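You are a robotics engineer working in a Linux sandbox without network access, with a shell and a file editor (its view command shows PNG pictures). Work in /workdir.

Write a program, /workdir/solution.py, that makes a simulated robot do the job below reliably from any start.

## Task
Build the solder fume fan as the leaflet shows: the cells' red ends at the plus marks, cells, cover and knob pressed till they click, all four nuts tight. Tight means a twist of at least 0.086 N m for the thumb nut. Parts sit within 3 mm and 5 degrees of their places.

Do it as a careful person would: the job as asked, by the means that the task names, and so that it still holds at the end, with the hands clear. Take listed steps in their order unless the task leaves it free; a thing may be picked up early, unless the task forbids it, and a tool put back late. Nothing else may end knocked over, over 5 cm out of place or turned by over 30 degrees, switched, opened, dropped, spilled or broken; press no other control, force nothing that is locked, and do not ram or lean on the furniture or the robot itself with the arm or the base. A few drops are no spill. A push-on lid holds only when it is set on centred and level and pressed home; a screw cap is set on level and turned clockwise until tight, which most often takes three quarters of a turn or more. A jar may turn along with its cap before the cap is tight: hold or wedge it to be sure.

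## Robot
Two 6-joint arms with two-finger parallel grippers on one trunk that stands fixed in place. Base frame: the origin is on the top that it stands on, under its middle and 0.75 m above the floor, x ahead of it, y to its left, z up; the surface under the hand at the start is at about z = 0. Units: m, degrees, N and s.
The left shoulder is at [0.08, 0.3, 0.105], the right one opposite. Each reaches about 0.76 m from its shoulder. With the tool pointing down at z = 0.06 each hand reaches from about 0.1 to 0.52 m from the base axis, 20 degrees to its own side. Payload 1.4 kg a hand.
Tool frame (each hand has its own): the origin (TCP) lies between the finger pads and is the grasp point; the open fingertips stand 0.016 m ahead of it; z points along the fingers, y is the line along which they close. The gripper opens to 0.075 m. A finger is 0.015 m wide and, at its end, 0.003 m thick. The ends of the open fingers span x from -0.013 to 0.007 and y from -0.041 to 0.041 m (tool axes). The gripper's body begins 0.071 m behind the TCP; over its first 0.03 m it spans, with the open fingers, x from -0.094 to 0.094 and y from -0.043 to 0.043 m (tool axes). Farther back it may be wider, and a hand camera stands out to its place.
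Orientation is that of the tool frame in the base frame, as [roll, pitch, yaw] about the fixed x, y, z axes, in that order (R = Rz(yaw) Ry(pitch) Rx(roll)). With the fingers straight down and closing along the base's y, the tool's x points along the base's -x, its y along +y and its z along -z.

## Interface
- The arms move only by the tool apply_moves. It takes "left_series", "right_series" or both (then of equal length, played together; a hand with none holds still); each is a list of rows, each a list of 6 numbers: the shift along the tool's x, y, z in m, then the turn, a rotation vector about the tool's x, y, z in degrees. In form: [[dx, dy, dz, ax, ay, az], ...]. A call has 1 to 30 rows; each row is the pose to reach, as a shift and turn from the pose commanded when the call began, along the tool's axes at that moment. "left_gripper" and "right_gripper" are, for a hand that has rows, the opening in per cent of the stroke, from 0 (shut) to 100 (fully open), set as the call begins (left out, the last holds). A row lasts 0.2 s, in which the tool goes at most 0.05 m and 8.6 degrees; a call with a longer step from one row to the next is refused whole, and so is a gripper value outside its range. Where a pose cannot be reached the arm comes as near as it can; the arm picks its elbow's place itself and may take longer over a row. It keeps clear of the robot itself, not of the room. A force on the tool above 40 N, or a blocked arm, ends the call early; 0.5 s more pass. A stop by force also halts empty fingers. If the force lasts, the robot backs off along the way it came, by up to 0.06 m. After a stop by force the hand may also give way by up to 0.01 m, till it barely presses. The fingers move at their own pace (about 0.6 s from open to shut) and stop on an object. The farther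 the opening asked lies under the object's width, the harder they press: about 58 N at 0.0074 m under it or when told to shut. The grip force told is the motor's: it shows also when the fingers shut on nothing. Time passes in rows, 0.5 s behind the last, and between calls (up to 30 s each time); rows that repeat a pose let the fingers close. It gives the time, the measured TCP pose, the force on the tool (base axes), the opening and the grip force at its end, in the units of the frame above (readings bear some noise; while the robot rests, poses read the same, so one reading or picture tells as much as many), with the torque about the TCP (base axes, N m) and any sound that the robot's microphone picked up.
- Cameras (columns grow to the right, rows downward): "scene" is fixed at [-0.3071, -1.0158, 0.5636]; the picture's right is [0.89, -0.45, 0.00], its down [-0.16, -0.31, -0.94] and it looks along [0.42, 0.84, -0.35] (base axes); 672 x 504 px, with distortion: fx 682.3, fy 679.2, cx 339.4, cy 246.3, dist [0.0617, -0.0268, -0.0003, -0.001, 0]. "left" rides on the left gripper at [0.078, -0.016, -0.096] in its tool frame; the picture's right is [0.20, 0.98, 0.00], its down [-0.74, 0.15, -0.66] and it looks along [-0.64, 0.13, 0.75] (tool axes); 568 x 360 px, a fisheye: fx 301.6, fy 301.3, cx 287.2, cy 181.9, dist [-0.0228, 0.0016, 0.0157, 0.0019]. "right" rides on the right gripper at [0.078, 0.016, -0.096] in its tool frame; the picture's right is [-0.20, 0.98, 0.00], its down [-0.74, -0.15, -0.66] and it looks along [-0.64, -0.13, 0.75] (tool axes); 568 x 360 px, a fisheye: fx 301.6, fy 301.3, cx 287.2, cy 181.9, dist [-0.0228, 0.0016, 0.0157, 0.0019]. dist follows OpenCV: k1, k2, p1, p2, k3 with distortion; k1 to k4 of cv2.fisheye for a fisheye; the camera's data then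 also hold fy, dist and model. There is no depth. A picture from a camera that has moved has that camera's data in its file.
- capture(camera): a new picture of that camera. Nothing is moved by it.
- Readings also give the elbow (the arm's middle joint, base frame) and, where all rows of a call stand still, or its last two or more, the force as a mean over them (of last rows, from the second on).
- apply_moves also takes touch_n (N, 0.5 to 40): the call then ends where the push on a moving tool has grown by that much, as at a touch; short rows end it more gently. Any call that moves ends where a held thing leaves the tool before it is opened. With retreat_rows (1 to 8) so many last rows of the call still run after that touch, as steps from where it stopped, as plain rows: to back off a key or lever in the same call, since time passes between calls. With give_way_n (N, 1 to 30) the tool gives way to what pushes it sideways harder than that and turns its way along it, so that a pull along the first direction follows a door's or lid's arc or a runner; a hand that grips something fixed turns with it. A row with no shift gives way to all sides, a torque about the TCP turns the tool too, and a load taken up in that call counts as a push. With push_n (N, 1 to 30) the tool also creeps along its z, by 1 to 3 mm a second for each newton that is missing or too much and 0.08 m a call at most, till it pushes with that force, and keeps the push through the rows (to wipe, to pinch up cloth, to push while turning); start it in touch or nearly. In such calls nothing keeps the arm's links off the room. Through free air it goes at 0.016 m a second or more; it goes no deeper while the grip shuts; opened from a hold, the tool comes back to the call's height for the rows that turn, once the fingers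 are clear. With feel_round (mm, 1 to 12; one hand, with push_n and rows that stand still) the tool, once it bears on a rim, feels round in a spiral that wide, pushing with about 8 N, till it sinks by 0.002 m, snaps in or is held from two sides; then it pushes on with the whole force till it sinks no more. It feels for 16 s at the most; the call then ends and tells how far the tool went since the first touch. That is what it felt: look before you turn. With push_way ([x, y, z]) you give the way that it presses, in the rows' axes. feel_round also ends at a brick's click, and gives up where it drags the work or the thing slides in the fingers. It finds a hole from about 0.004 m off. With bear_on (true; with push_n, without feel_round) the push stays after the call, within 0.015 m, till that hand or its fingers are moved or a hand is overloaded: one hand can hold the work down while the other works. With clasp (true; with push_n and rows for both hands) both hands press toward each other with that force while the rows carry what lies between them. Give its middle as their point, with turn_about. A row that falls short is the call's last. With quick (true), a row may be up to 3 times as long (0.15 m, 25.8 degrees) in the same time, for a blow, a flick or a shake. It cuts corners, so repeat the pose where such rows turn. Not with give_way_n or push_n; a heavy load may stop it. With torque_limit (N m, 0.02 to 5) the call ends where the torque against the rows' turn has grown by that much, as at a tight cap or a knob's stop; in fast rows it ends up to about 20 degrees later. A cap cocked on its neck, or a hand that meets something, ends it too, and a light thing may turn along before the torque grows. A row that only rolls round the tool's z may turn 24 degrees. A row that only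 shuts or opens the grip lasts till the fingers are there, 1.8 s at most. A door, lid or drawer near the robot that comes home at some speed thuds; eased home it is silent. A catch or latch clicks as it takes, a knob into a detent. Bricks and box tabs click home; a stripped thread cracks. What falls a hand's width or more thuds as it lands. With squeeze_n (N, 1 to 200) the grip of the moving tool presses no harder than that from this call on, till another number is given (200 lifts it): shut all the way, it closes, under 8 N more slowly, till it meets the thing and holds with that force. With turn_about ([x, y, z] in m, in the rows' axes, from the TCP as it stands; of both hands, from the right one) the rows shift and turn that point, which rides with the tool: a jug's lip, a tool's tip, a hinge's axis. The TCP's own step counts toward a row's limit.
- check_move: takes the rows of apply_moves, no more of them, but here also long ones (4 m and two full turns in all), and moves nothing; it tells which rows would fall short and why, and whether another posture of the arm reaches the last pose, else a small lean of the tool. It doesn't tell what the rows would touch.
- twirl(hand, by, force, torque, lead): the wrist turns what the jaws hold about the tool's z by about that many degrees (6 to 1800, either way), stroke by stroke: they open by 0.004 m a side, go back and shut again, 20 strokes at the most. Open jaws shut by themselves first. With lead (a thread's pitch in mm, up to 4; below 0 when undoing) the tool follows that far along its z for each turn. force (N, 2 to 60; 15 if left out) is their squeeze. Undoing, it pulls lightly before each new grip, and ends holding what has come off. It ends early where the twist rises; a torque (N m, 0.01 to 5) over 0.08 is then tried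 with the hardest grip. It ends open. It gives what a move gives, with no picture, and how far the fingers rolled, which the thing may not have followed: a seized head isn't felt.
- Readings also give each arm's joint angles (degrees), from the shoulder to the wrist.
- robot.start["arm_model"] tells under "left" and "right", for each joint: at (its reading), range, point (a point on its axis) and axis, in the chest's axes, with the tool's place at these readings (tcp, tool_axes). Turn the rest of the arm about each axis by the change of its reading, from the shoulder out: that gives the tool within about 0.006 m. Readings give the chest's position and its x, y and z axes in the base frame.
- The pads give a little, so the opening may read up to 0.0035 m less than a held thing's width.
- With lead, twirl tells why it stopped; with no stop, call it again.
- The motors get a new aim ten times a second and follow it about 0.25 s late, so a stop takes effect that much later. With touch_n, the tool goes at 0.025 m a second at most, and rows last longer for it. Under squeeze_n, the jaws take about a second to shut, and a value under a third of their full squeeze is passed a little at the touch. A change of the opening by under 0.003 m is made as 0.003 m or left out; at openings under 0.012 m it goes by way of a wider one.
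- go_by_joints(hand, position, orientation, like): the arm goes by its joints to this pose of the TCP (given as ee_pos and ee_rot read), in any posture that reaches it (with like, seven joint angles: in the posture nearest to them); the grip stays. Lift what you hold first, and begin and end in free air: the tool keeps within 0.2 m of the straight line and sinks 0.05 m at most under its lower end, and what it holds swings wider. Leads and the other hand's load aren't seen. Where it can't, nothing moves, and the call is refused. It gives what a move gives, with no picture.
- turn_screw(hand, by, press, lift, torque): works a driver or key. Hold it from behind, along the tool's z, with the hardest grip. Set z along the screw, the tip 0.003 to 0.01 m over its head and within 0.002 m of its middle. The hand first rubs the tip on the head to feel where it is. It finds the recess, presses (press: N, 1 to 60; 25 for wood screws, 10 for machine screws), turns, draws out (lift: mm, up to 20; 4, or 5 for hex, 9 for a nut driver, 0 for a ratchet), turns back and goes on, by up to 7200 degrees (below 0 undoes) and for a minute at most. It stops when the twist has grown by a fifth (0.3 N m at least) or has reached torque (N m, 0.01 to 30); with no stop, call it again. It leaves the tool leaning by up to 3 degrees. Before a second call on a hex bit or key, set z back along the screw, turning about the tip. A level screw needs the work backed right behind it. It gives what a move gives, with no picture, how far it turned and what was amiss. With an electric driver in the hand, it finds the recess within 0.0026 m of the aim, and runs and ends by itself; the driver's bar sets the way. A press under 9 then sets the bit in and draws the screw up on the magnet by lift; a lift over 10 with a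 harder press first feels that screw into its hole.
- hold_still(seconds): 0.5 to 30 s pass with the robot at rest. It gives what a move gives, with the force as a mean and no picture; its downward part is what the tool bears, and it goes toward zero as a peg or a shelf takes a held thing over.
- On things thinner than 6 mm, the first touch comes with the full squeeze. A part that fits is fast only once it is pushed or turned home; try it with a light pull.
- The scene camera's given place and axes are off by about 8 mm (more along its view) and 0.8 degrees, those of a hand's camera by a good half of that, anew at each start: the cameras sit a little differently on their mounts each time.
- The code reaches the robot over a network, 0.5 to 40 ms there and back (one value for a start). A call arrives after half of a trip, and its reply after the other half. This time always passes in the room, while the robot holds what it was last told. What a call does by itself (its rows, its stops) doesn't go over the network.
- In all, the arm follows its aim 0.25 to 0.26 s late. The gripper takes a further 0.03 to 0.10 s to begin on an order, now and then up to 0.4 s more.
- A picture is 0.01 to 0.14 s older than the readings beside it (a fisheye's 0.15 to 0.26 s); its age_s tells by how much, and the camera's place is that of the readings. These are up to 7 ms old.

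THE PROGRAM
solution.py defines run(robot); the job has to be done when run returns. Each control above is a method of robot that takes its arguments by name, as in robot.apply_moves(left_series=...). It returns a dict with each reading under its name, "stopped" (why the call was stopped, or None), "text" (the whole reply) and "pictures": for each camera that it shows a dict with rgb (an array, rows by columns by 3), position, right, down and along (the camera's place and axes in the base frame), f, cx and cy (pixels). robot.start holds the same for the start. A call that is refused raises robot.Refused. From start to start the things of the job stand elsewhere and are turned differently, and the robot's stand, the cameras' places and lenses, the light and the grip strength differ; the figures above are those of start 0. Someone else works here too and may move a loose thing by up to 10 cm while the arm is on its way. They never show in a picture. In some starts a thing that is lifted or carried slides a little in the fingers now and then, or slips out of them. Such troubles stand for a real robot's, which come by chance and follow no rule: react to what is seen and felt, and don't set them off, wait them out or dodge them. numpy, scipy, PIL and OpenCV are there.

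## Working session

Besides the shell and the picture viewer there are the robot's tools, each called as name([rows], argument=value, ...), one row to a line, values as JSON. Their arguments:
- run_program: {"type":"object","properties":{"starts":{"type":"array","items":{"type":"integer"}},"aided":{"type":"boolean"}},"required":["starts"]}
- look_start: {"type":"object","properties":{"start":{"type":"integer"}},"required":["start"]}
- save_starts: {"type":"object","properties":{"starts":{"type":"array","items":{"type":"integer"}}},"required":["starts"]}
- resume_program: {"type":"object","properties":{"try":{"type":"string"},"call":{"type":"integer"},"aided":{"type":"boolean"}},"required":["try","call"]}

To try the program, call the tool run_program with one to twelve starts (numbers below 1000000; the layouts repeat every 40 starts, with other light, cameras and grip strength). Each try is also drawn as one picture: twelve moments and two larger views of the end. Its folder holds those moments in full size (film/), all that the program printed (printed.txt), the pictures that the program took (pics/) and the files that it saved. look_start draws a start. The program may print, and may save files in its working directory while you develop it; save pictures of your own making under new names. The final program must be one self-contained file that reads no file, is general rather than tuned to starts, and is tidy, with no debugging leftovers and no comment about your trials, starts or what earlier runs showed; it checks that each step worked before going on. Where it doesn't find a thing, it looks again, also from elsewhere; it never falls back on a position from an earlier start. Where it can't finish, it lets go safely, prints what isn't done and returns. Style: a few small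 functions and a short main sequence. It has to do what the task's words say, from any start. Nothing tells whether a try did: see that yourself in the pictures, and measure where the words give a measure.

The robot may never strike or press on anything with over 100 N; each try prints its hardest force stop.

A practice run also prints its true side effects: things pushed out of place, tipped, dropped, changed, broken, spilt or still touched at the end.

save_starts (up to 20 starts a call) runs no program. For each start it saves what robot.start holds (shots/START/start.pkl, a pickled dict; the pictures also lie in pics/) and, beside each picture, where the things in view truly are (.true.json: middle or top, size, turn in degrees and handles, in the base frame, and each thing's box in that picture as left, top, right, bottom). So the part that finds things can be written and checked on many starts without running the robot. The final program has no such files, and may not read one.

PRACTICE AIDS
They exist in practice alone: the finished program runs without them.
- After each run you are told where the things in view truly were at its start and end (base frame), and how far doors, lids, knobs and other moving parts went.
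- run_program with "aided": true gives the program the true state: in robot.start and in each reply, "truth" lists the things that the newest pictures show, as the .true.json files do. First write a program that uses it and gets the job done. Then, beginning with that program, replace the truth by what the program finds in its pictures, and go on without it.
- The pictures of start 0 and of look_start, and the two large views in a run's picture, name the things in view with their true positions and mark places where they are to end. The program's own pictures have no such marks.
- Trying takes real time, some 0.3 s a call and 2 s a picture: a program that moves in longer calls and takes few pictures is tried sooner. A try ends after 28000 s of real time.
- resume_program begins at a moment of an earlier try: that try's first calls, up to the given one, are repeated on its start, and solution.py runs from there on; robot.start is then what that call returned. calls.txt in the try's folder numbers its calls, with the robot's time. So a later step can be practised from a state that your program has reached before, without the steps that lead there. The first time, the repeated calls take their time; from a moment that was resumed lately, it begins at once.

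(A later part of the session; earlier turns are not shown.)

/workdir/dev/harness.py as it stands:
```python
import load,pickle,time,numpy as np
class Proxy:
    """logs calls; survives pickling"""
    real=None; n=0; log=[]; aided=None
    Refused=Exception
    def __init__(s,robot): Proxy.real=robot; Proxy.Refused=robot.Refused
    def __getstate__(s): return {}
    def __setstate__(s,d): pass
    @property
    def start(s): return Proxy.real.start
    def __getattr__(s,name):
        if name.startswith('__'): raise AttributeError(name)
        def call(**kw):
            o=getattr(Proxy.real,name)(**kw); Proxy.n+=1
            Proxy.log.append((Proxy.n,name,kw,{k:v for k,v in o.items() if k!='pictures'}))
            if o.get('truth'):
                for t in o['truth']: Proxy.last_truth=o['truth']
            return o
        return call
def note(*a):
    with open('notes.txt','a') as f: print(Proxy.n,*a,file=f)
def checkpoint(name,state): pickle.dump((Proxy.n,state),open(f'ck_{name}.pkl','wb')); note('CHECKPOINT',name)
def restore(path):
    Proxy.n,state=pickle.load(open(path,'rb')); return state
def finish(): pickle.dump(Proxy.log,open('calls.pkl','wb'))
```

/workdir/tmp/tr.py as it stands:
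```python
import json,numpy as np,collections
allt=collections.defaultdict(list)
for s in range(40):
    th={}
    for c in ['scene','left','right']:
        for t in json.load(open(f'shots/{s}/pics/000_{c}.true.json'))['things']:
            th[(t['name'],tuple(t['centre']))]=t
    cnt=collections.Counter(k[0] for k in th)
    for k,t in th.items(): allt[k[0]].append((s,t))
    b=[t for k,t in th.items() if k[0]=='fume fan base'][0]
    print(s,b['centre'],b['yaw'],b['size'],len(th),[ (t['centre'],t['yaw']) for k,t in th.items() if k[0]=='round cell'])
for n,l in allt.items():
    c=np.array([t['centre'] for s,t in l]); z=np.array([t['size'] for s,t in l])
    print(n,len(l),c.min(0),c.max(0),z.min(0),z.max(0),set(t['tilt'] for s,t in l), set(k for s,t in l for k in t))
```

```bash
cd /workdir && cat src/c_view.py src/d_belief.py src/f_find.py
```

```text
# ---------------------------------------------------------------- pictures

CONTRAST = np.array([[.33, .34, .33], [1, -1, 0], [.5, .5, -1]])
GAMMA = 1.6


class View:
    """A hand camera's picture, with the arm's readings at that moment."""

    def __init__(self, picture, tool):
        self.tool, self.readings, self.gap = tool, (tool.q, tool.play, tool.gap), tool.gap
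        self.rgb = cv2.GaussianBlur(picture['rgb'].astype(np.float32), (0, 0), 0.5)
        self.focus = np.array([picture['f'], picture['fy']])
        self.middle = np.array([picture['cx'], picture['cy']])
        self.bend = np.r_[np.array(picture['dist'][:4], float)[::-1], 1]
        self.size = np.array(self.rgb.shape[1::-1])
        self.T = tool.camera.T

    def colours(self):
        """Each pixel's colour against the table's, and whether the hand leaves it free."""
        coarse = np.stack(np.meshgrid(np.arange(2, self.size[0], 4), np.arange(2, self.size[1], 4)), -1)
        rays = self.rays(coarse.reshape(-1, 2))
        free = np.isinf(cast(hand_pieces(self.T @ inverse(self.tool.camera.local), self.gap), self.T[:3, 3], rays)[0])
        near = self.rgb[2::4, 2::4].reshape(-1, 3)[free & (rays[:, 2] < -0.5)]
        low, high = np.percentile(near.sum(1), (50, 85))
        white = np.median(near[(near.sum(1) >= low) & (near.sum(1) <= high)], axis=0)
        free = cv2.resize(cv2.erode(free.reshape(coarse.shape[:2]).astype(np.float32), np.ones((3, 3))), tuple(self.size))
        return np.dstack([np.log((self.rgb + 4) / (white + 4)) @ CONTRAST.T, free]).astype(np.float32)

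    def pixels(self, points):
        p = (points - self.T[:3, 3]) @ self.T[:3, :3]
        r = np.hypot(p[..., 0], p[..., 1]) + 1e-12
        angle = np.arctan2(r, p[..., 2])
        return p[..., :2] * (angle * np.polyval(self.bend, angle ** 2) / r)[..., None] * self.focus + self.middle

    def rays(self, pixels):
        m = (pixels - self.middle) / self.focus
        r = angle = np.hypot(m[..., 0], m[..., 1]) + 1e-12
        for _ in range(4):
            angle = r / np.polyval(self.bend, angle ** 2)
        return np.concatenate([m * (np.sin(angle) / r)[..., None], np.cos(angle)[..., None]], -1) @ self.T[:3, :3].T

    def shades_at(self, points):
        """Colours at a grid of points in the room, and how well each is seen."""
        seen = cv2.remap(self.colours, self.pixels(points).astype(np.float32), None, cv2.INTER_LINEAR)
        return seen[..., :3], seen[..., 3] * np.minimum((0.25 / np.linalg.norm(points - self.T[:3, 3], axis=-1)) ** 4, 1.5)

    def inside(self, pixels, border=5):
        return ((pixels > border) & (pixels < self.size - 1 - border)).all(-1)


def cast(pieces, eye, rays):
    """For each ray the distance to the nearest (solid, pose) piece, its number and its shading."""
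    depth, which, shade = np.full(len(rays), np.inf), np.full(len(rays), -1), np.ones(len(rays))
    for k, (solid, T) in enumerate(pieces):
        to_centre = act(T, solid.centre) - eye
        far = np.linalg.norm(to_centre)
        near = np.flatnonzero(rays @ to_centre > (np.sqrt(far ** 2 - solid.radius ** 2) if far > solid.radius else -far))
        if len(near):
            t, face = solid.hit((eye - T[:3, 3]) @ T[:3, :3], rays[near] @ T[:3, :3])
            first = t < depth[near]
            near = near[first]
            depth[near], which[near] = t[first], k
            shade[near] = 0.55 + 0.45 * np.clip(solid.normals[face[first]] @ T[2, :3], 0, 1)
    return depth, which, shade


class Edges:
    """The edges of some pieces as they should show in a view, and where they are found."""

    def __init__(self, view, pieces, wanted):
        eye = view.T[:3, 3]
        rows = [np.zeros((0, 7))]
        for k in np.flatnonzero(wanted):
            solid, T = pieces[k]
            shown = solid.outline((eye - T[:3, 3]) @ T[:3, :3])
            rows.append(np.c_[act(T, solid.points[shown]), solid.steps[shown] @ T[:3, :3].T, np.full(shown.sum(), k)])
        rows = np.concatenate(rows)
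        rows = rows[view.inside(view.pixels(rows[:, :3]))]
        self.points, self.piece = rows[:, :3], rows[:, 6].astype(int)
        self.limit = np.array([solid.reach for solid, _ in pieces])[self.piece] * MM
        self.limit = np.maximum(self.limit * view.focus[0] / np.linalg.norm(self.points - eye, axis=1), 2.6)
        self.pixels = view.pixels(self.points)
        along = view.pixels(self.points + rows[:, 3:6]) - self.pixels
        length = np.linalg.norm(along, axis=1) + 1e-9
        self.share = np.minimum(length / 3, 1)
        self.normal = along[:, ::-1] * [-1, 1] / length[:, None]
        rays = np.concatenate([view.rays(self.pixels + side * self.normal) for side in (0, -1, 1)])
        depth, which, shade = (a.reshape(3, -1) for a in cast(pieces, eye, rays))
        colours = np.array([COLOURS[solid.colour] for solid, _ in pieces] + [COLOURS['table']])[which]
        colours[..., 0] += np.log(shade)
        shiny = np.array([solid.colour == 'brass' for solid, _ in pieces] + [False])[which] & (shade > 0.97)
        colours = np.stack([colours, np.where(shiny[..., None], COLOURS['glint'], colours)], 2)
        self.step = np.nan_to_num(colours[2] - colours[1])
        self.keep((depth[0] > np.linalg.norm(self.points - eye, axis=1) - 0.6 * MM)
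                  & (np.linalg.norm(self.step[:, 0], axis=1) > 0.2) & (self.share > 0.1))

    def keep(self, chosen):
        for name, value in vars(self).items():
            setattr(self, name, value[chosen])

    def search(self, view, reach):
        """Looks up to reach pixels across each edge for the expected step in colour."""
        k = np.arange(-reach.max() - 2, reach.max() + 2.1, 0.5)
        grid = (self.pixels[:, None, None] + k[:, None, None] * self.normal[:, None, None]
                + np.array([-1.2, 0, 1.2])[:, None] * (self.normal[:, ::-1] * [1, -1])[:, None, None])
        grid = grid.astype(np.float32).reshape(len(grid), -1, 2)
        profile = cv2.remap(view.rgb, grid, None, cv2.INTER_LINEAR, borderMode=cv2.BORDER_REPLICATE)
        profile, k = profile.reshape(len(grid), -1, 3, 3).mean(2), k[2:-2]
        steps = np.log((profile[:, 4:] + 6) / (profile[:, :-4] + 6)) @ CONTRAST.T
        size = np.linalg.norm(self.step, axis=2, keepdims=True) + 1e-9
        score = self.step / size @ steps.swapaxes(1, 2)
        off_colour = np.sqrt(np.maximum((steps ** 2).sum(2)[:, None] - score ** 2, 0))
        score = np.minimum(score - 0.3 * off_colour, 0.6 * size + 0.2 * score).max(1)
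        best = np.arange(len(grid)), (score * np.exp(-0.5 * (k / reach[:, None]) ** 2) * (abs(k) <= reach[:, None])).argmax(1)
        slope = profile[:, 4:] ** GAMMA - profile[:, :-4] ** GAMMA
        slope = np.maximum((slope * slope[best][:, None]).sum(2), 0)
        slope = (slope / (slope[best][:, None] + 1e-9)) ** 2
        self.offset = k[best[1]]
        for _ in range(3):
            weight = slope * np.exp(-0.5 * ((k - self.offset[:, None]) / 1.2) ** 2) + 1e-9
            self.offset = (weight @ k) / weight.sum(1)
        self.strength = np.clip((score[best] - 0.05) / 0.15, 0, 1)

    def gradient(self, view):
        """Pixels that each edge moves along its normal, per metre along each axis."""
        return np.stack([((view.pixels(self.points + 1e-5 * e) - self.pixels) * self.normal).sum(1) for e in np.eye(3)], 1) / 1e-5


# ---------------------------------------------------------------- what is known

def lying(shift, yaw, height=0.15):
    """Variances for a thing that lies flat."""
    return spread(shift, shift, height, 0.15, 0.15, yaw)


def pushed(shift, yaw):
    """Variances for a thing that may have been pushed along."""
    return spread(shift, shift, 0, 0, 0, yaw)


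class Belief:
    """One Gaussian over the errors of both arms and the places of all things."""

    def __init__(self):
        self.x, self.P = np.zeros(0), np.zeros((0, 0))

    def add(self, mean, variances):
        self.x, self.P = np.r_[self.x, mean], block_diag(self.P, np.diag(variances))
        return slice(len(self.x) - len(mean), len(self.x))

    def saved(self):
        return self.x.copy(), self.P.copy()

    def loosen(self, block, variances, keep=1.0):
        self.x[block] *= keep
        self.P[block] *= keep
        self.P[:, block] *= keep
        self.P[block, block] += variances if variances.ndim == 2 else np.diag(variances)

    def weigh(self, J, weights, residuals):
        """The step and the covariance that some measurements lead to."""
        P = np.linalg.solve(np.eye(len(self.x)) + self.P @ (J.T * weights @ J), self.P)
        return P @ (J.T @ (weights * residuals)), (P + P.T) / 2


class Frame:
    """An uncertain pose, which rides on a parent frame or stands in the room."""

    def __init__(self, belief, parent=None, anchor=np.eye(4), variances=np.zeros(6)):
        self.belief, self.block = belief, belief.add(np.zeros(6), variances)
        self.parent, self.anchor = parent, anchor

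    def put(self, parent, anchor, variances):
        self.parent, self.anchor = parent, anchor
        self.belief.loosen(self.block, variances, keep=0)

    @property
    def local(self):
        return nudged(self.anchor, self.belief.x[self.block])

    @property
    def T(self):
        return self.parent.T @ self.local if self.parent else self.local

    def jacobian(self):
        """How the frame's twist in the room follows from the belief's state."""
        J, R = np.zeros((6, len(self.belief.x))), np.eye(3)
        if self.parent:
            J, T = self.parent.jacobian(), self.parent.T
            R = T[:3, :3]
            J[:3] += np.cross(J[3:].T, R @ self.local[:3, 3]).T
        J[:, self.block] += block_diag(R, R)
        return J


class Thing(Frame):
    def __init__(self, belief, kind):
        super().__init__(belief)
        self.kind, self.known = kind, False

    def put(self, parent, anchor, variances):
        super().put(parent, anchor, variances)
        self.known = True

    def loosen(self, variances):
        self.belief.loosen(self.block, variances)

    def pieces(self):
        T = self.T
        return [(solid, T) for solid in SOLIDS[self.kind]]

    def mistaken(self, view):
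        """A nut and the knob look alike but for the nut's hole."""
        if self.kind not in ('nut', 'knob'):
            return False
        top = np.stack(np.meshgrid(np.arange(-4, 4.1, 0.5), np.arange(-4, 4.1, 0.5), 13.5 if self.kind == 'knob' else 12), -1)
        brightness = view.shades_at(act(self.T, top[:, :, 0] * MM))[0][..., 0]
        return (np.median(brightness) - brightness.min() > 0.2) != (self.kind == 'nut')


class Tool:
    """The true pose of a hand: the read joint angles and a model of their errors."""
    ERRORS = np.array(  # mean and deviation: offsets, gains, sag per N m, play of the first joint
        [(0, 1.5), (0, 1.2), (0, 1.2), (0, 3), (0, 1.8), (0, 3.5)]
        + [(0.1, 0.15), (0, 0.15), (0.14, 0.15), (0.2, 0.25), (-0.42, 0.15), (0, 0.1)]
        + [(0.05, 0.02), (0.09, 0.04), (0.97, 0.15), (0.68, 0.1), (-0.12, 0.03)])
    SLACK = spread(0.4, 0.4, 0.4, 0.1, 0.1, 0.1)

    def __init__(self, belief, pillar, mount):
        self.belief, self.pillar = belief, pillar
        self.errors = belief.add(self.ERRORS[:, 0], self.ERRORS[:, 1] ** 2)
        self.foot = Frame(belief, None, pose(pillar, turn(1, -0.8)), spread(12, 8, 8, 0.5, 0.6, 0.1))
        self.slack = belief.add(np.zeros(6), self.SLACK)
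        self.camera = Frame(belief, self, mount, spread(4.5, 3, 4.5, 0.3, 0.3, 0.3))
        self.q, self.play, self.gap, self.seen_at, self.memo = np.zeros(6), 0.0, 0.075, None, (None,)

    def terms(self, q):
        return np.c_[np.eye(6), np.diag((q - (0, 25, 80, 75, 0, 0)) / 50),
                     np.diag(np.r_[0, gravity_torques(q), 0])[:, 1:5], np.eye(6)[0] * self.play]

    def chain(self):
        key = (self.q.tobytes(), self.play, self.belief.x[self.errors].tobytes())
        if key != self.memo[0]:
            terms = self.terms(self.q)
            self.memo = key, terms, *arm_chain(self.q + terms @ self.belief.x[self.errors])
        return self.memo[1:]

    @property
    def T(self):
        return nudged(self.foot.T @ self.chain()[-1], self.belief.x[self.slack])

    def jacobian(self):
        terms, places, axes, T = self.chain()
        J, R = self.foot.jacobian(), self.foot.T[:3, :3]
        J[:3] += np.cross(J[3:].T, R @ T[:3, 3]).T
        J[:, self.errors] = np.radians(np.r_[R @ np.cross(axes, T[:3, 3] - places).T, R @ axes.T]) @ terms
        J[:, self.slack] = np.eye(6)
        return J

    def pose_at(self, q):
        """The true pose at other readings."""
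        T = arm_chain(q + self.terms(q) @ self.belief.x[self.errors])[-1]
        return nudged(self.foot.T @ T, self.belief.x[self.slack])

    def angles_for(self, T):
        """The readings at which the hand truly has this pose."""
        q = true = arm_angles(inverse(self.foot.T) @ nudged(T, -self.belief.x[self.slack]))
        for _ in range(2):
            q = true - self.terms(q) @ self.belief.x[self.errors]
        return q

    def arrive(self, q, play, gap):
        """Takes new readings over; the unmodelled slack fades with the way gone."""
        keep = np.exp(-np.abs(q - self.q).sum() / 60)
        self.belief.loosen(self.slack, self.SLACK * (1 - keep ** 2), keep)
        self.q, self.play, self.gap = q, play, gap

    def pieces(self):
        return hand_pieces(self.T, self.gap)


def edge_terms(view, owners, wanted):
    """The edges that should show of the wanted owners, their owners' numbers and their Jacobian."""
    view.T = view.tool.camera.T
    pieces = [(k, piece) for k, owner in enumerate(owners) for piece in owner.pieces()]
    edges = Edges(view, [piece for _, piece in pieces], [owners[k] in wanted and piece[0].reach for k, piece in pieces])
    owner = np.array([k for k, _ in pieces])[edges.piece]
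    gradient = edges.gradient(view)

    def moved_by(frame, chosen):
        return np.c_[gradient[chosen], np.cross(edges.points[chosen] - frame.T[:3, 3], gradient[chosen])] @ frame.jacobian()

    J = -moved_by(view.tool.camera, owner >= 0)
    for k in set(owner):
        J[owner == k] += moved_by(owners[k], owner == k)
    return edges, owner, J


def fit_view(belief, view, things, wanted, widest):
    """Fits the wanted things to a picture. Gives the new covariance and, for each, how well and how much it shows."""
    owners = [view.tool] + [thing for thing in things if thing.known]
    prior, P, narrow = belief.x.copy(), belief.P, 1.0
    for _ in range(14):
        edges, owner, J = edge_terms(view, owners, [view.tool] + wanted)
        doubt = np.minimum(2.5 * np.sqrt(np.abs(J @ belief.P * J).sum(1)), widest)
        reach = np.maximum(doubt * narrow, 2)
        edges.search(view, reach)
        noise = np.maximum(reach / 3, 0.8)
        weights = edges.share * edges.strength * (reach < edges.limit) / (noise ** 2 + 2 * edges.offset ** 2)
        step, P = belief.weigh(J, weights, edges.offset + J @ (belief.x - prior))
        moved = np.abs(J @ (prior + step - belief.x)).max()
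        belief.x, narrow = prior + step, narrow * 0.68
        if narrow * doubt.max() < 1.2 and moved < 0.5:
            break
    found = edges.share * edges.strength * (np.abs(edges.offset) < 1.3)
    shown = {o: edges.share[owner == k].sum() for k, o in enumerate(owners)}
    return P, {o: (found[owner == k].sum() / (shown[o] + 1e-6), shown[o]) for k, o in enumerate(owners)}


def observe(belief, view, things, wanted, widest=30, least=0.5):
    """Takes a picture into the belief. Gives the wanted things that showed where they should."""
    tool = view.tool
    now = tool.q, tool.play, tool.gap
    tool.arrive(*view.readings)
    prior = belief.x.copy()
    while True:
        P, scores = fit_view(belief, view, things, wanted, widest)
        good = [thing for thing in wanted if scores[thing][0] > least]
        if all(thing in good or scores[thing][1] < 1 for thing in wanted):
            break
        belief.x, wanted = prior.copy(), good
    belief.P, view.T, view.scores = P, tool.camera.T, scores
    tool.arrive(*now)
    return good


# ---------------------------------------------------------------- finding things

FIELD = np.array([(-0.12, -0.44), (0.58, 0.44)])
SYMMETRY = {'base': 360, 'cell': 360, 'cover': 180, 'fan': 90, 'frame': 90, 'filter': 90, 'guard': 90,
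            'knob': 0, 'spacer': 0, 'nut': 0}
SOUGHT = {  # grid size, height of the plane searched over the part's origin, colours that tell it, weight of its dark marks
    'base': (3, 17, ('slab', 'black', 'red'), 0), 'cover': (2, 14, ('teal',), 0), 'fan': (2, 24, ('black', 'white'), 0),
    'frame': (2, 11, ('orange',), 0), 'guard': (1, 5, ('white',), 0.8), 'cell': (2, 3, ('green', 'red'), 0),
    'filter': (2, 6, ('foam',), 0), 'nut': (1, 12, ('brass',), 0.5), 'knob': (2, 11, ('yellow',), 0),
    'spacer': (2, 6, ('blue',), 0)}
SHADING = {  # how much darker and brighter than its usual value a colour may show
    'white': (0.45, 0.25), 'table': (0.7, 0.25), 'black': (2, 0.25), 'foam': (2, 0.55), 'slab': (0.45, 0.25)}


def field_grid(cell, height):
    x, y = np.meshgrid(*(np.arange(low, high, cell) for low, high in FIELD.T), indexing='ij')
    return np.stack([x, y, np.full_like(x, height)], -1)


def darkness(brightness):
    return cv2.GaussianBlur(brightness, (0, 0), 2.5) - brightness


def likeness(shades, colour):
    if colour == 'mark':
        return np.clip(darkness(shades[..., 0]) / 0.15, -1, 1)
    brighter, hue = shades[..., 0] - COLOURS[colour][0], np.array(COLOURS[colour][1:], np.float32)
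    down, up = SHADING.get(colour, (1, 0.25))
    depth = np.linalg.norm(hue)
    along = hue / depth if depth else np.array([1, 0], np.float32)
    off = shades[..., 1:] - hue
    misfit = ((brighter - np.clip(brighter, -down, up)) / 0.2) ** 2
    misfit += (off @ along / (0.06 + 0.3 * depth)) ** 2 + (off @ (along[::-1] * (1, -1)) / (0.09 + 0.07 * depth)) ** 2
    return np.exp(-0.5 * misfit)


def chart(views, grid, colours):
    """How much each place of the grid looks like each colour, and how well it was seen."""
    sums, seen = dict.fromkeys(colours, 0), 1e-6
    for view in views:
        shades, weight = view.shades_at(grid)
        seen = seen + weight
        for colour in colours:
            sums[colour] = sums[colour] + weight * likeness(shades, colour)
    return {colour: (total / (seen + 0.03)).astype(np.float32) for colour, total in sums.items()}, seen


@functools.cache
def stencils(kind):
    """Weights over a part seen from above, for each of its telling colours."""
    solids, (cell, _, colours, marks) = SOLIDS[kind], SOUGHT[kind]
    cell *= MM
    n = int((max(np.linalg.norm(solid.points[:, :2], axis=1).max() for solid in solids) + 10 * MM) / cell)
    along = (np.arange(3 * (2 * n + 1)) - 3 * n - 1) * cell / 3
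    rays = np.stack([*np.meshgrid(along, along, indexing='ij'), np.full((len(along),) * 2, -5.0)], -1)
    rays /= np.linalg.norm(rays, axis=-1, keepdims=True)
    which = cast([(solid, np.eye(4)) for solid in solids], 5 * UP, rays.reshape(-1, 3))[1].reshape(rays.shape[:2])
    shown = np.array([solid.colour for solid in solids] + ['table'])[which]
    away = cv2.distanceTransform((which < 0).astype(np.uint8), cv2.DIST_L2, 3) * cell / 3
    *masks, rim, marked = (cv2.resize(mask.astype(np.float32), (2 * n + 1,) * 2, interpolation=cv2.INTER_AREA) for mask in (
        *(shown == colour for colour in colours), (away > 3 * MM) & (away < 10 * MM), np.isin(shown, ('slot', 'hole'))))
    shares = np.array([mask.sum() for mask in masks]) ** 0.25
    shares *= (1 - marks) / shares.sum()
    weights = {colour: mask / mask.sum() * share for colour, mask, share in zip(colours, masks, shares)}
    weights[colours[0]] -= 0.8 * shares[0] * rim / rim.sum()
    if marks:
        weights['mark'] = -marks * darkness(marked) / np.abs(darkness(marked)).sum()
    return weights


def candidates(kind, views, count, low):
    """The places that look most like this kind of part, as (score, pose)."""
    cell, weights = SOUGHT[kind][0] * MM, stencils(kind)
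    grid = field_grid(cell, (low + SOUGHT[kind][1]) * MM)
    looks, n = chart(views, grid, weights)[0], len(weights[SOUGHT[kind][2][0]])
    best, best_yaw = np.full(grid.shape[:2], -1.0), np.zeros(grid.shape[:2])
    for yaw in np.arange(0, max(SYMMETRY[kind], 1), 6 if kind == 'base' else 10):
        spin = cv2.getRotationMatrix2D((n // 2, n // 2), yaw, 1)
        score = sum(cv2.filter2D(looks[c], -1, cv2.warpAffine(weights[c], spin, (n, n))) for c in weights)
        best_yaw[score > best], best = yaw, np.maximum(score, best)
    found = []
    for _ in range(count):
        i = np.unravel_index(best.argmax(), best.shape)
        found.append((best[i], flat_pose((*grid[i][:2], low * MM), best_yaw[i])))
        best[np.linalg.norm(grid - grid[i], axis=-1) < max(0.3 * n * cell, 12 * MM)] = -1
    return found
```

```bash
cd /workdir && cat tmp/rp.log; ls; ls dev; cat dev/mk.sh dev/build.sh dev/nt.sh dev/pv.py dev/dv.py dev/rf.py dev/ed.py
```

```text
/workdir/runs/030_start14 77
dev
pics
runs
shots
solution.py
src
start0
tmp
__pycache__
arm0.py
ba.py
ba2.py
build.sh
cam0.py
cover.py
dv.py
ed.py
fing.py
fit0.py
harness.py
kin.py
load.py
mk.sh
mont.py
nt.sh
pv.py
reg.py
rf.py
rp.py
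sn.py
sv.py
t.py
t_band.py
t_bare.py
t_clut.py
t_col.py
t_col2.py
t_dbg.py
t_dry.py
t_est.py
t_fil.py
t_fil2.py
t_fil3.py
t_find.py
t_hard.py
t_k.py
t_near.py
t_pfit.py
t_pfit2.py
t_pfit3.py
t_pil.py
t_plan.py
t_plate.py
t_probe.py
t_slide.py
t_stiff.py
t_stock.py
t_stock2.py
t_sync.py
t_trunk.py
t_where.py
tr.py
xp.py
zoom.py
#!/bin/bash
# snapshot src and write a tracing solution.py
cd /workdir; d=/workdir/tmp/snap_$(date +%d%H%M%S); cp -r src $d
cat > solution.py <<E
import sys,os; sys.path.insert(0,'/workdir/dev'); os.environ['SRC']='$d'
import tr
def run(robot): tr.go(robot)
E
echo $d
#!/bin/bash
# concatenates src into the self-contained solution.py
cd /workdir; cat src/*.py > ${1:-solution.py}; python -m pyflakes ${1:-solution.py} 2>/dev/null; python -c "import ast;ast.parse(open('${1:-solution.py}').read())"; wc -l ${1:-solution.py}
#!/bin/bash
# nt.sh run from to
awk -v a=$2 -v b=$3 '$1>=a && $1<=b' /workdir/runs/$1/notes.txt | sed 's/; the commanded pose is now the measured one//; s/base \([0-9./]*\) at\[[^]]*\][-0-9]*/b\1/; s/ t0  */ /; s/  */ /g' | cut -c1-${4:-170}
"""pv.py run n1 n2 ...: pictures, turned upright and brightened"""
from load import *
run='/workdir/runs/'+sys.argv[1];ims=[];crop=os.environ.get('CROP','1')
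for n in map(int,sys.argv[2:]):
    im=pic_of(run,n)['rgb'][::-1,::-1,::-1];im=(255*np.clip(im/210.,0,1)**.6).astype(np.uint8)
    if crop=='1': im=cv2.resize(im[40:270,130:440],None,fx=1.6,fy=1.6,interpolation=cv2.INTER_CUBIC)
    im=np.ascontiguousarray(im);cv2.putText(im,str(n),(4,16),0,.6,(0,0,255),2);ims.append(im)
tile(ims,min(3 if crop=='1' else 2,len(ims)))
"""helpers on dumps"""
import load
from load import *
_D={}
def dump(r):
    if r not in _D: _D.clear();_D[r]=pickle.load(open('/workdir/tmp/dump/%s.pkl'%r,'rb'))
    return _D[r]
def open_at(r,n):
    d=dump(r)[n];b=pickle.loads(d['bench']);arm=[a for a in b.arms if a.side==d['side']][0]
    j=json.load(open(d['pic'][:-3]+'json'));j['rgb']=np.ascontiguousarray(cv2.imread(d['pic'])[:,:,::-1]);arm.view=lambda:View(j,arm.tool)
    return b,arm,{b.things[k]:v for k,v in d['doubts'].items()},d
def overlay(b,arm,txt='',sc=2.4,crop=(140,50,430,260)):
    v=b.view;owners=[arm.tool]+b.known();e,o,J=edge_terms(v,owners,owners);e.search(v,np.full(len(o),2.))
    im=np.ascontiguousarray(show(v,e.pixels,(e.strength*(abs(e.offset)<1.3))>.5,sc,crop));cv2.putText(im,txt,(4,16),0,.55,(0,0,255),2);return im
def true_of(d,b,thing):
    """the truth's centre of a thing in the frame of the true base"""
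    tr=[t for t in d['truth'] if kind_of(t)];base=[t for t in tr if kind_of(t)=='base'];ts=[t for t in tr if kind_of(t)==thing.kind]
    if not base or not ts: return None
    B=flat_pose((*base[0]['centre'][:2],0),base[0]['yaw']);mid=np.mean([s.centre for s in SOLIDS[thing.kind][:1]],0)*(0,0,1)
    mine=act(inverse(b.base.T)@thing.T,mid);t=min(ts,key=lambda t:np.linalg.norm(act(inverse(B),np.array(t['centre']))-mine))
    return (mine-act(inverse(B),np.array(t['centre'])))*1e3,t['tilt']
if __name__=='__main__':
    ims=[]
    for n in map(int,sys.argv[2:]):
        b,arm,db,d=open_at(sys.argv[1],n);b.sight(arm,db);t=list(db)[0]
        ims.append(overlay(b,arm,'%d %s %.2f'%(n,t.kind,b.view.scores[t][0]),*eval(os.environ.get('Z','()'))));print(n,d['where'],b.belief.x[t.block]*[1e3,1e3,1e3,57,57,57],true_of(d,b,t))
    tile(ims,min(2,len(ims)))
"""helpers: state of a run's bench at any capture (readings replayed from the nearest earlier dump)"""
from dv import *
def at(r,n):
    D=dump(r);k=max(x for x in D if x<=n);b,arm,db,d=open_at(r,k);b.sight(arm,db);del arm.view
    log=pickle.load(open('/workdir/runs/%s/calls.pkl'%r,'rb'))
    for m,name,kw,rep in log[k:n]:
        if name=='apply_moves': b.arms['right_series' in kw].take_readings(rep)
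    arm=b.arms[log[n-1][2]['camera']=='right'];pic=pic_of('/workdir/runs/'+r,n);pic['rgb']=np.ascontiguousarray(pic['rgb']);arm.view=lambda:View(pic,arm.tool)
    return b,arm
def sub(path,a,b,n=1):
    path='/workdir/'+path
    s=open(path).read(); assert s.count(a)>=1,(path,a); assert n==0 or s.count(a)==n,(path,a,s.count(a)); open(path,'w').write(s.replace(a,b))
def cut(path,start,end,new):
    path='/workdir/'+path
    s=open(path).read(); assert s.count(start)==1,(start,s.count(start)); a=s.index(start); b=s.index(end,a+1) if end else len(s); open(path,'w').write(s[:a]+new+s[b:])
```

```bash
cd /workdir && cat tmp/rp.log; ps aux | grep rp.py | head -3; nproc; grep -n -i "setback" runs/030_start16/notes.txt | head -20; cat dev/tr.py
```

```text
/workdir/runs/030_start14 77
/workdir/runs/030_start3 83
2
27:72 t131 !! Setback: the cell needs another grip. @try_step,mount,__init__
124:223 t0 !! Setback: the spacer did not go in. @try_step,mount,enter
162:285 t474 !! Setback: the spacer did not go in. @try_step,mount,enter
240:406 t0 !! Setback: the fan is not where it should be. @try_step,mount,pick,approach,require
320:547 t0 !! Setback: the filter did not go in. @try_step,mount,enter
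339:579 t0 !! Setback: the filter is not on its seat. @try_step
348:595 t0 !! Setback: the fingers did not get down round the filter. @try_step,mount,pick,approach
354:604 t956 !! Setback: the fingers did not get hold of the filter. @try_step,mount,pick
363:616 t968 !! Setback: the fingers did not get hold of the filter. @try_step,mount,pick
373:630 t981 !! Setback: the fingers did not get hold of the filter. @try_step,mount,pick
380:638 t990 !! Setback: the fingers did not get hold of the filter. @try_step,mount,pick
391:654 t1005 !! Setback: the fingers did not get hold of the filter. @try_step,mount,pick
398:662 t1014 !! Setback: the fingers did not get hold of the filter. @try_step,mount,pick
409:678 t1029 !! Setback: the fingers did not get hold of the filter. @try_step,mount,pick
416:686 t1038 !! Setback: the fingers did not get hold of the filter. @try_step,mount,pick
424:696 t1048 !! Setback: the fingers did not get hold of the filter. @try_step,mount,pick
"""tracing wrapper"""
import load,harness,traceback,resource
from load import *
from harness import Proxy
cv2.setNumThreads(1)
OUT=['notes.txt']
def note(*a):
    t=Proxy.log[-1][3].get('t',0) if Proxy.log else 0
    with open(OUT[0],'a') as f: print('%d t%.0f'%(Proxy.n,t or 0),*a,file=f)
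def tw(v): return '[%s|%s]'%(' '.join('%.1f'%x for x in v[:3]*1e3),' '.join('%.1f'%x for x in np.degrees(v[3:])))
def wrap(owner,name,after=None,before=None):
    f=getattr(owner,name)
    def g(*a,**k):
        if before: before(*a,**k)
        r=f(*a,**k)
        if after: after(r,*a,**k)
        return r
    g.__name__=name;setattr(owner,name,g)
def callers():
    return [f for f in traceback.walk_stack(None) if '/dev/' not in f[0].f_code.co_filename]
def rel(bench,t):
    if t.parent is None: return 'at%s%.0f'%((t.T[:3,3]*1e3).round(1),yaw_of(t.T))
    if t.parent is bench.base: return 'on%s y%.0f t%.1f'%((t.local[:3,3]*1e3).round(1),yaw_of(t.local),tilt_of(t.local))
    return 'in'+tw(bench.belief.x[t.block])
def a_sight(r,bench,arm,doubts):
    fr=[f for f,_ in callers() if f.f_code.co_name not in('require','sight','<listcomp>')][0];L=fr.f_locals
    s=' '.join('%s %.2f/%d %s'%(t.kind,*bench.view.scores.get(t,(-1,0)),rel(bench,t)) for t in dict.fromkeys([x for x in [bench.held(arm)] if x]+list(doubts)))
    note(' ',fr.f_code.co_name,arm.side[0],'f%.2f'%bench.view.scores[arm.tool][0],s,'LOST' if r else '','lastmiss'+tw(L['miss']) if 'miss' in L else '')
def a_send(r,arm,aims,gap=None,**o):
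    rep=Proxy.log[-1][3];F=np.array(rep[arm.side+'_ft_force'])
    if rep.get('heard') or rep['stopped'] or np.linalg.norm(F)>14: note('   heard',rep.get('heard'),'F',F)
    if gap is not None and len(aims)<7: note('   grip %.1f -> %.1f %.0fN'%(gap*1e3,arm.tool.gap*1e3,arm.squeeze))
def a_choose(r,bench,parts,step):
    thing,arm,G,ideal=r;T=thing.T@G
    note(' choose',arm.side,rel(bench,thing),'lean %.0f'%((180-tilt_of(G))*-np.sign(G[2,0])),'head %.0f'%((yaw_of(T)+360)%360-180),'ideal %.1f'%ideal)
def a_stroke(r,w): note('   stroke angle %.0f by %.0f h %.2f'%(w.angle,r[0],w.height()*1e3),Proxy.log[-1][3]['stopped'] and 'STOP',Proxy.log[-1][3][w.arm.side+'_torque'])
def a_bear(r,arm,T,point,force): note('   bear %d z %.1f tilt %.1f'%(force,(arm.tool.T-T)[2,3]*1e3,np.degrees(np.linalg.norm(twist_between(T,arm.tool.T)[3:5]))),Proxy.log[-1][3][arm.side+'_ft_force'],Proxy.log[-1][3][arm.side+'_torque'])
def a_move(r,f,*h,**k):
    if h[-1]<f.step.entry: note('   move %.1f h %.1f'%(h[-1]*1e3,f.height()*1e3),Proxy.log[-1][3][f.arm.side+'_ft_force'],'gap %.1f'%(f.arm.tool.gap*1e3))
STATE={}
def b_step(bench,step,steps):
    STATE.update(bench=bench,steps=steps);note('STEP',steps.index(step),step.kind,'cpu %.0f rss %d'%(time.process_time(),resource.getrusage(0).ru_maxrss/1e3))
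    if STATE.get('live'):
        pickle.dump((Proxy.n,bench,steps),open('ck_%d%s.pkl'%(steps.index(step),'b'*step.done),'wb'));harness.finish()
def a_stock(r,bench,views): note('stock',' '.join('%s:%s'%(t.kind,rel(bench,t) if t.known else 'MISSING') for t in bench.things))
def said(*a):
    e=sys.exception();note('!!',*a,'@'+','.join(x.name for x in traceback.extract_tb(e.__traceback__)[1:] if x.name!='g') if e else '');print(Proxy.n,*a)
def install():
    wrap(Bench,'sight',a_sight);wrap(Arm,'send',a_send);wrap(load,'choose_grip',a_choose);wrap(Wrench,'stroke',a_stroke);wrap(Fitting,'move',a_move);wrap(Arm,'bear_down',a_bear);wrap(Bench,'inspect',lambda r,b,t,p,a,h:note('  inspect',(a[:3,3]*1e3).round(),r))
    wrap(load,'carry_out',before=b_step);wrap(Bench,'take_stock',a_stock);load.print=said
    wrap(Bench,'find',lambda r,b,t:note(' found',t.kind,rel(b,t)),lambda b,t:note(' find',t.kind));wrap(load,'put_aside',before=lambda b,a,t,s:note(' aside',t.kind))
def go(robot,main=None):
    install();STATE['live']=True;open('src.txt','w').write(os.environ.get('SRC',''))
    pickle.dump({k:v for k,v in robot.start.items() if k!='pictures'},open('start.pkl','wb'))
    try: (main or load.run)(Proxy(robot))
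    except Exception: note('CRASH',traceback.format_exc());raise
    finally: harness.finish()
```

```bash
cd /workdir && dev/nt.sh 030_start16 180 340 190 | cut -c1-170
```

```text
182 enter r f0.97 spacer 0.55/30 in[-1.0 0.2 -0.3|0.1 -0.2 0.0] b0.00/0 
184 enter r f0.95 spacer 0.56/30 in[-1.0 0.2 -0.2|0.2 -0.4 0.0] b0.94/429 
186 enter r f0.97 spacer 0.56/30 in[-1.0 0.2 -0.2|0.2 -0.5 0.0] b0.95/424 lastmiss[-0.3 1.1 -0.0|0.0 0.0 -0.0]
188 enter r f0.97 spacer 0.62/30 in[-1.0 0.2 -0.3|0.3 -0.4 0.0] b0.95/428 lastmiss[-1.3 0.2 -0.0|0.0 0.0 -0.0]
189 t320 move 50.0 h 55.7 [3.2, 2.7, 5.0] gap 11.1
191 enter r f0.97 spacer 0.60/30 in[-1.0 0.2 -0.3|0.3 -0.5 0.0] b0.95/425 lastmiss[-0.0 0.3 -0.0|0.0 0.0 -0.0]
192 t324 move 50.0 h 55.5 [3.3, 1.7, 5.6] gap 11.1
194 enter r f0.97 spacer 0.61/30 in[-1.0 0.2 -0.2|0.4 -0.6 0.0] b0.94/428 lastmiss[-0.1 0.4 -0.0|0.0 0.0 -0.0]
195 t329 move 50.0 h 55.5 [3.0, 1.9, 5.8] gap 11.1
197 enter r f0.97 spacer 0.60/31 in[-1.0 0.3 -0.3|0.5 -0.7 0.0] b0.93/424 lastmiss[0.1 -0.1 -0.0|0.0 0.0 -0.0]
199 enter r f0.97 spacer 0.61/31 in[-1.0 0.3 -0.2|0.5 -0.7 0.0] b0.95/425 lastmiss[0.2 -1.3 -0.0|0.0 0.0 -0.0]
200 t337 move 50.0 h 55.2 [-0.7, 0.8, 3.7] gap 11.1
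202 enter r f0.95 spacer 0.63/31 in[-1.0 0.3 -0.3|0.6 -0.8 0.0] b0.95/423 lastmiss[-0.1 -0.6 -0.0|0.0 0.0 -0.0]
204 enter r f0.95 spacer 0.61/32 in[-1.0 0.3 -0.3|0.7 -0.7 0.0] b0.00/0 lastmiss[-1.4 0.1 -0.0|0.0 0.0 -0.0]
205 t344 move 50.0 h 55.3 [0.8, 1.2, 3.3] gap 11.1
207 enter r f0.96 spacer 0.60/32 in[-0.9 0.3 -0.3|0.8 -0.8 0.0] b0.00/0 lastmiss[0.8 0.5 -0.0|0.0 -0.0 0.0]
209 enter r f0.95 spacer 0.65/32 in[-0.9 0.3 -0.3|0.8 -0.7 0.0] b0.94/425 lastmiss[1.3 -1.3 -0.0|0.0 0.0 -0.0]
210 t352 move 50.0 h 56.0 [2.5, 2.8, 4.8] gap 11.1
212 enter r f0.96 spacer 0.60/32 in[-0.9 0.3 -0.4|0.9 -0.7 0.0] b0.00/0 lastmiss[0.5 0.0 -0.0|0.0 -0.0 -0.0]
213 t357 move 50.0 h 55.6 [3.1, 3.3, 5.8] gap 11.1
215 enter r f0.95 spacer 0.60/32 in[-0.9 0.3 -0.4|1.0 -0.8 0.0] b0.94/424 lastmiss[-0.9 -0.1 -0.0|0.0 0.0 -0.0]
216 t362 move 50.0 h 56.0 [1.4, 1.7, 3.7] gap 10.9
218 enter r f0.95 spacer 0.60/32 in[-0.9 0.3 -0.5|1.0 -0.9 0.0] b0.00/0 lastmiss[-0.7 0.4 -0.0|0.0 -0.0 0.0]
220 enter r f0.94 spacer 0.61/32 in[-0.9 0.4 -0.6|1.1 -0.9 0.0] b0.95/403 lastmiss[1.0 -0.9 -0.0|0.0 0.0 -0.0]
221 t369 move 50.0 h 56.1 [1.9, 2.3, 4.9] gap 10.9
223 enter r f0.95 spacer 0.61/32 in[-0.8 0.4 -0.6|1.2 -0.9 0.0] b0.94/405 lastmiss[0.0 1.1 -0.0|0.0 0.0 -0.0]
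223 !! Setback: the spacer did not go in. @try_step,mount,enter
223 aside spacer
226 put_aside r f0.95 spacer 0.67/32 in[-0.8 0.4 -0.8|1.3 -0.8 0.0] 
228 t383 grip 17.8 -> 17.9 0N
229 t385 choose right at[328.4 -35.5 0. ]-75 lean 0 head 60 ideal 0.7
232 approach r f0.81 spacer 0.97/45 at[327.9 -36.6 0. ]-75 
234 approach r f0.68 spacer 0.96/48 at[327.9 -36.7 0. ]-75 
236 approach r f0.53 spacer 0.89/49 at[327.9 -36.8 0. ]-76 
237 t400 grip 9.2 -> 10.8 25N
238 pick r f0.57 spacer 0.70/29 in[-1.7 0.0 -0.1|0.0 -0.7 0.0] 
242 enter r f0.95 spacer 0.55/29 in[-1.8 0.1 -0.4|0.1 -0.8 0.0] b0.00/0 
244 enter r f0.96 spacer 0.59/29 in[-1.9 0.1 -0.4|0.1 -1.0 0.0] b0.93/427 
245 t411 move 50.0 h 55.1 [-1.4, -1.2, 1.0] gap 10.8
247 enter r f0.95 spacer 0.54/29 in[-1.9 0.1 -0.4|0.2 -1.1 0.0] b0.00/0 lastmiss[-0.6 0.1 -0.0|-0.0 0.0 0.0]
249 enter r f0.95 spacer 0.58/29 in[-1.9 0.1 -0.4|0.2 -1.2 0.0] b0.00/0 lastmiss[-0.7 -0.4 -0.0|-0.0 0.0 0.0]
250 t418 move 50.0 h 55.0 [0.5, 1.1, 2.1] gap 10.8
252 enter r f0.96 spacer 0.56/29 in[-1.9 0.1 -0.3|0.3 -1.2 0.0] b0.00/0 lastmiss[-0.2 0.0 -0.0|-0.0 0.0 0.0]
254 enter r f0.95 spacer 0.58/29 in[-1.9 0.1 -0.4|0.3 -1.2 0.0] b0.00/0 lastmiss[-0.1 1.0 -0.0|0.0 0.0 0.0]
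255 t426 move 50.0 h 54.7 [1.6, 0.8, 2.5] gap 10.8
257 enter r f0.96 spacer 0.61/29 in[-1.9 0.1 -0.3|0.4 -1.1 0.0] b0.00/0 lastmiss[-0.6 -0.6 -0.0|-0.0 0.0 0.0]
259 enter r f0.96 spacer 0.65/29 in[-1.9 0.2 -0.3|0.5 -1.0 0.0] b0.00/0 lastmiss[1.3 -0.8 -0.0|-0.0 0.0 0.0]
260 t434 move 50.0 h 55.4 [1.3, 1.6, 2.9] gap 10.8
262 enter r f0.96 spacer 0.61/29 in[-1.9 0.2 -0.3|0.6 -1.0 0.0] b0.94/423 lastmiss[0.5 0.5 -0.0|0.0 0.0 0.0]
264 enter r f0.96 spacer 0.54/29 in[-1.9 0.2 -0.3|0.7 -1.1 0.0] b0.00/0 lastmiss[-1.2 0.4 -0.0|-0.0 0.0 0.0]
265 t442 move 50.0 h 54.5 [1.2, 1.3, 2.1] gap 10.6
267 enter r f0.95 spacer 0.61/29 in[-1.9 0.2 -0.2|0.7 -1.2 0.0] b0.93/430 lastmiss[-0.5 -0.2 -0.0|-0.0 0.0 0.0]
268 t447 move 50.0 h 54.9 [2.2, 1.8, 2.3] gap 10.6
270 enter r f0.95 spacer 0.56/29 in[-1.9 0.2 -0.3|0.8 -1.2 0.0] b0.00/0 lastmiss[0.5 0.2 -0.0|0.0 0.0 0.0]
271 t452 move 50.0 h 55.1 [1.6, 2.1, 1.5] gap 10.6
273 enter r f0.95 spacer 0.60/29 in[-1.9 0.2 -0.3|0.9 -1.4 0.0] b0.95/424 lastmiss[0.3 -1.1 -0.0|-0.0 0.0 0.0]
274 t457 move 50.0 h 54.8 [2.2, 1.7, 2.9] gap 10.6
276 enter r f0.96 spacer 0.63/29 in[-1.8 0.2 -0.4|0.9 -1.6 0.0] b0.94/430 lastmiss[-0.6 1.1 -0.0|-0.0 0.0 0.0]
278 enter r f0.95 spacer 0.60/30 in[-1.8 0.2 -0.5|1.0 -1.7 0.0] b0.95/424 lastmiss[1.2 -0.9 -0.0|-0.0 0.0 0.0]
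279 t464 move 50.0 h 55.1 [0.7, 1.3, 3.5] gap 10.6
281 enter r f0.95 spacer 0.69/30 in[-1.8 0.2 -0.6|1.1 -1.7 0.0] b0.94/403 lastmiss[0.1 -0.7 -0.0|-0.0 0.0 0.0]
282 t469 move 50.0 h 54.9 [2.2, 1.1, 2.6] gap 10.6
284 enter r f0.95 spacer 0.68/30 in[-1.7 0.3 -0.6|1.2 -1.6 0.0] b0.94/427 lastmiss[-0.5 0.0 -0.0|-0.0 0.0 0.0]
285 t474 move 50.0 h 55.5 [3.4, 2.4, 3.9] gap 10.6
285 t474 !! Setback: the spacer did not go in. @try_step,mount,enter
285 t474 aside spacer
288 put_aside r f0.95 spacer 0.62/30 in[-1.7 0.3 -0.8|1.3 -1.6 0.0] 
290 t485 grip 17.8 -> 17.6 0N
291 t487 choose right at[330.9 -35.9 0. ]-135 lean 0 head 60 ideal 0.7
294 approach r f0.78 spacer 0.97/45 at[329.3 -35.9 0. ]-135 
296 approach r f0.67 spacer 0.97/49 at[329.2 -35.9 0. ]-136 
298 approach r f0.55 spacer 0.90/49 at[329.2 -36. 0.1]-136 
300 t502 grip 9.2 -> 10.4 14N
301 pick r f0.59 spacer 0.85/28 in[-0.3 -0.2 -0.1|-0.1 0.3 0.0] 
305 enter r f0.93 spacer 0.89/28 in[-0.4 -0.3 -0.2|-0.1 -0.4 -0.0] b0.93/407 
307 enter r f0.93 spacer 0.87/28 in[-0.4 -0.3 -0.1|-0.2 -0.6 -0.0] b0.95/422 
308 t513 move 50.0 h 52.0 [0.4, 0.3, 0.8] gap 10.4
309 t516 move 32.0 h 34.5 [0.1, -1.2, 0.9] gap 11.8
310 t518 move 14.0 h 16.0 [0.2, 0.2, 0.3] gap 11.8
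311 t520 move -4.0 h -0.2 [1.7, -0.9, 2.3] gap 11.8
312 t521 move -2.2 h -0.1 [1.5, 0.1, 0.4] gap 11.8
313 t522 grip 17.8 -> 17.8 0N
315 finish r f1.00 b0.95/421 spacer 0.90/35 on[66.6 32.9 16.3] y-90 t0.4 
315 STEP 5 spacer cpu 85 rss 293
315 choose left at[179.9 121.3 -0. ]1 lean 0 head -44 ideal 1.3
319 approach l f0.93 spacer 1.00/45 at[179.6 121.1 -0. ]2 
321 approach l f0.95 spacer 0.91/50 at[179.5 121.1 -0. ]2 
323 approach l f0.76 spacer 0.72/50 at[179.7 121. -0. ]1 
324 t542 grip 9.2 -> 10.2 13N
325 pick l f0.81 spacer 0.53/29 in[0.2 0.0 -0.1|0.0 -0.5 0.0] 
329 enter l f0.89 spacer 0.63/29 in[0.1 -0.0 -0.3|-0.0 -0.6 0.0] b0.92/393 
331 enter l f0.79 spacer 0.69/29 in[0.0 -0.0 -0.3|-0.0 -0.8 0.0] b0.92/395 
333 enter l f0.79 spacer 0.58/29 in[0.0 -0.0 -0.3|-0.0 -0.6 0.0] b0.94/397 lastmiss[-0.2 -2.6 -0.0|0.0 -0.0 -0.0]
335 enter l f0.80 spacer 0.70/28 in[0.0 -0.0 -0.4|0.0 -0.8 0.0] b0.93/395 lastmiss[0.0 -1.9 -0.0|-0.0 -0.0 -0.0]
336 t559 move 50.0 h 47.5 [-0.6, 1.5, -0.7] gap 11.3
337 t561 move 32.0 h 29.4 [0.4, 0.3, -0.4] gap 11.3
338 t563 move 14.0 h 11.5 [0.7, -0.7, 0.8] gap 11.3
339 t565 move -4.0 h -0.4 [0.5, -0.4, 1.7] gap 11.3
340 t566 move -2.4 h -0.3 [-1.5, 0.5, 1.6] gap 11.3
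```

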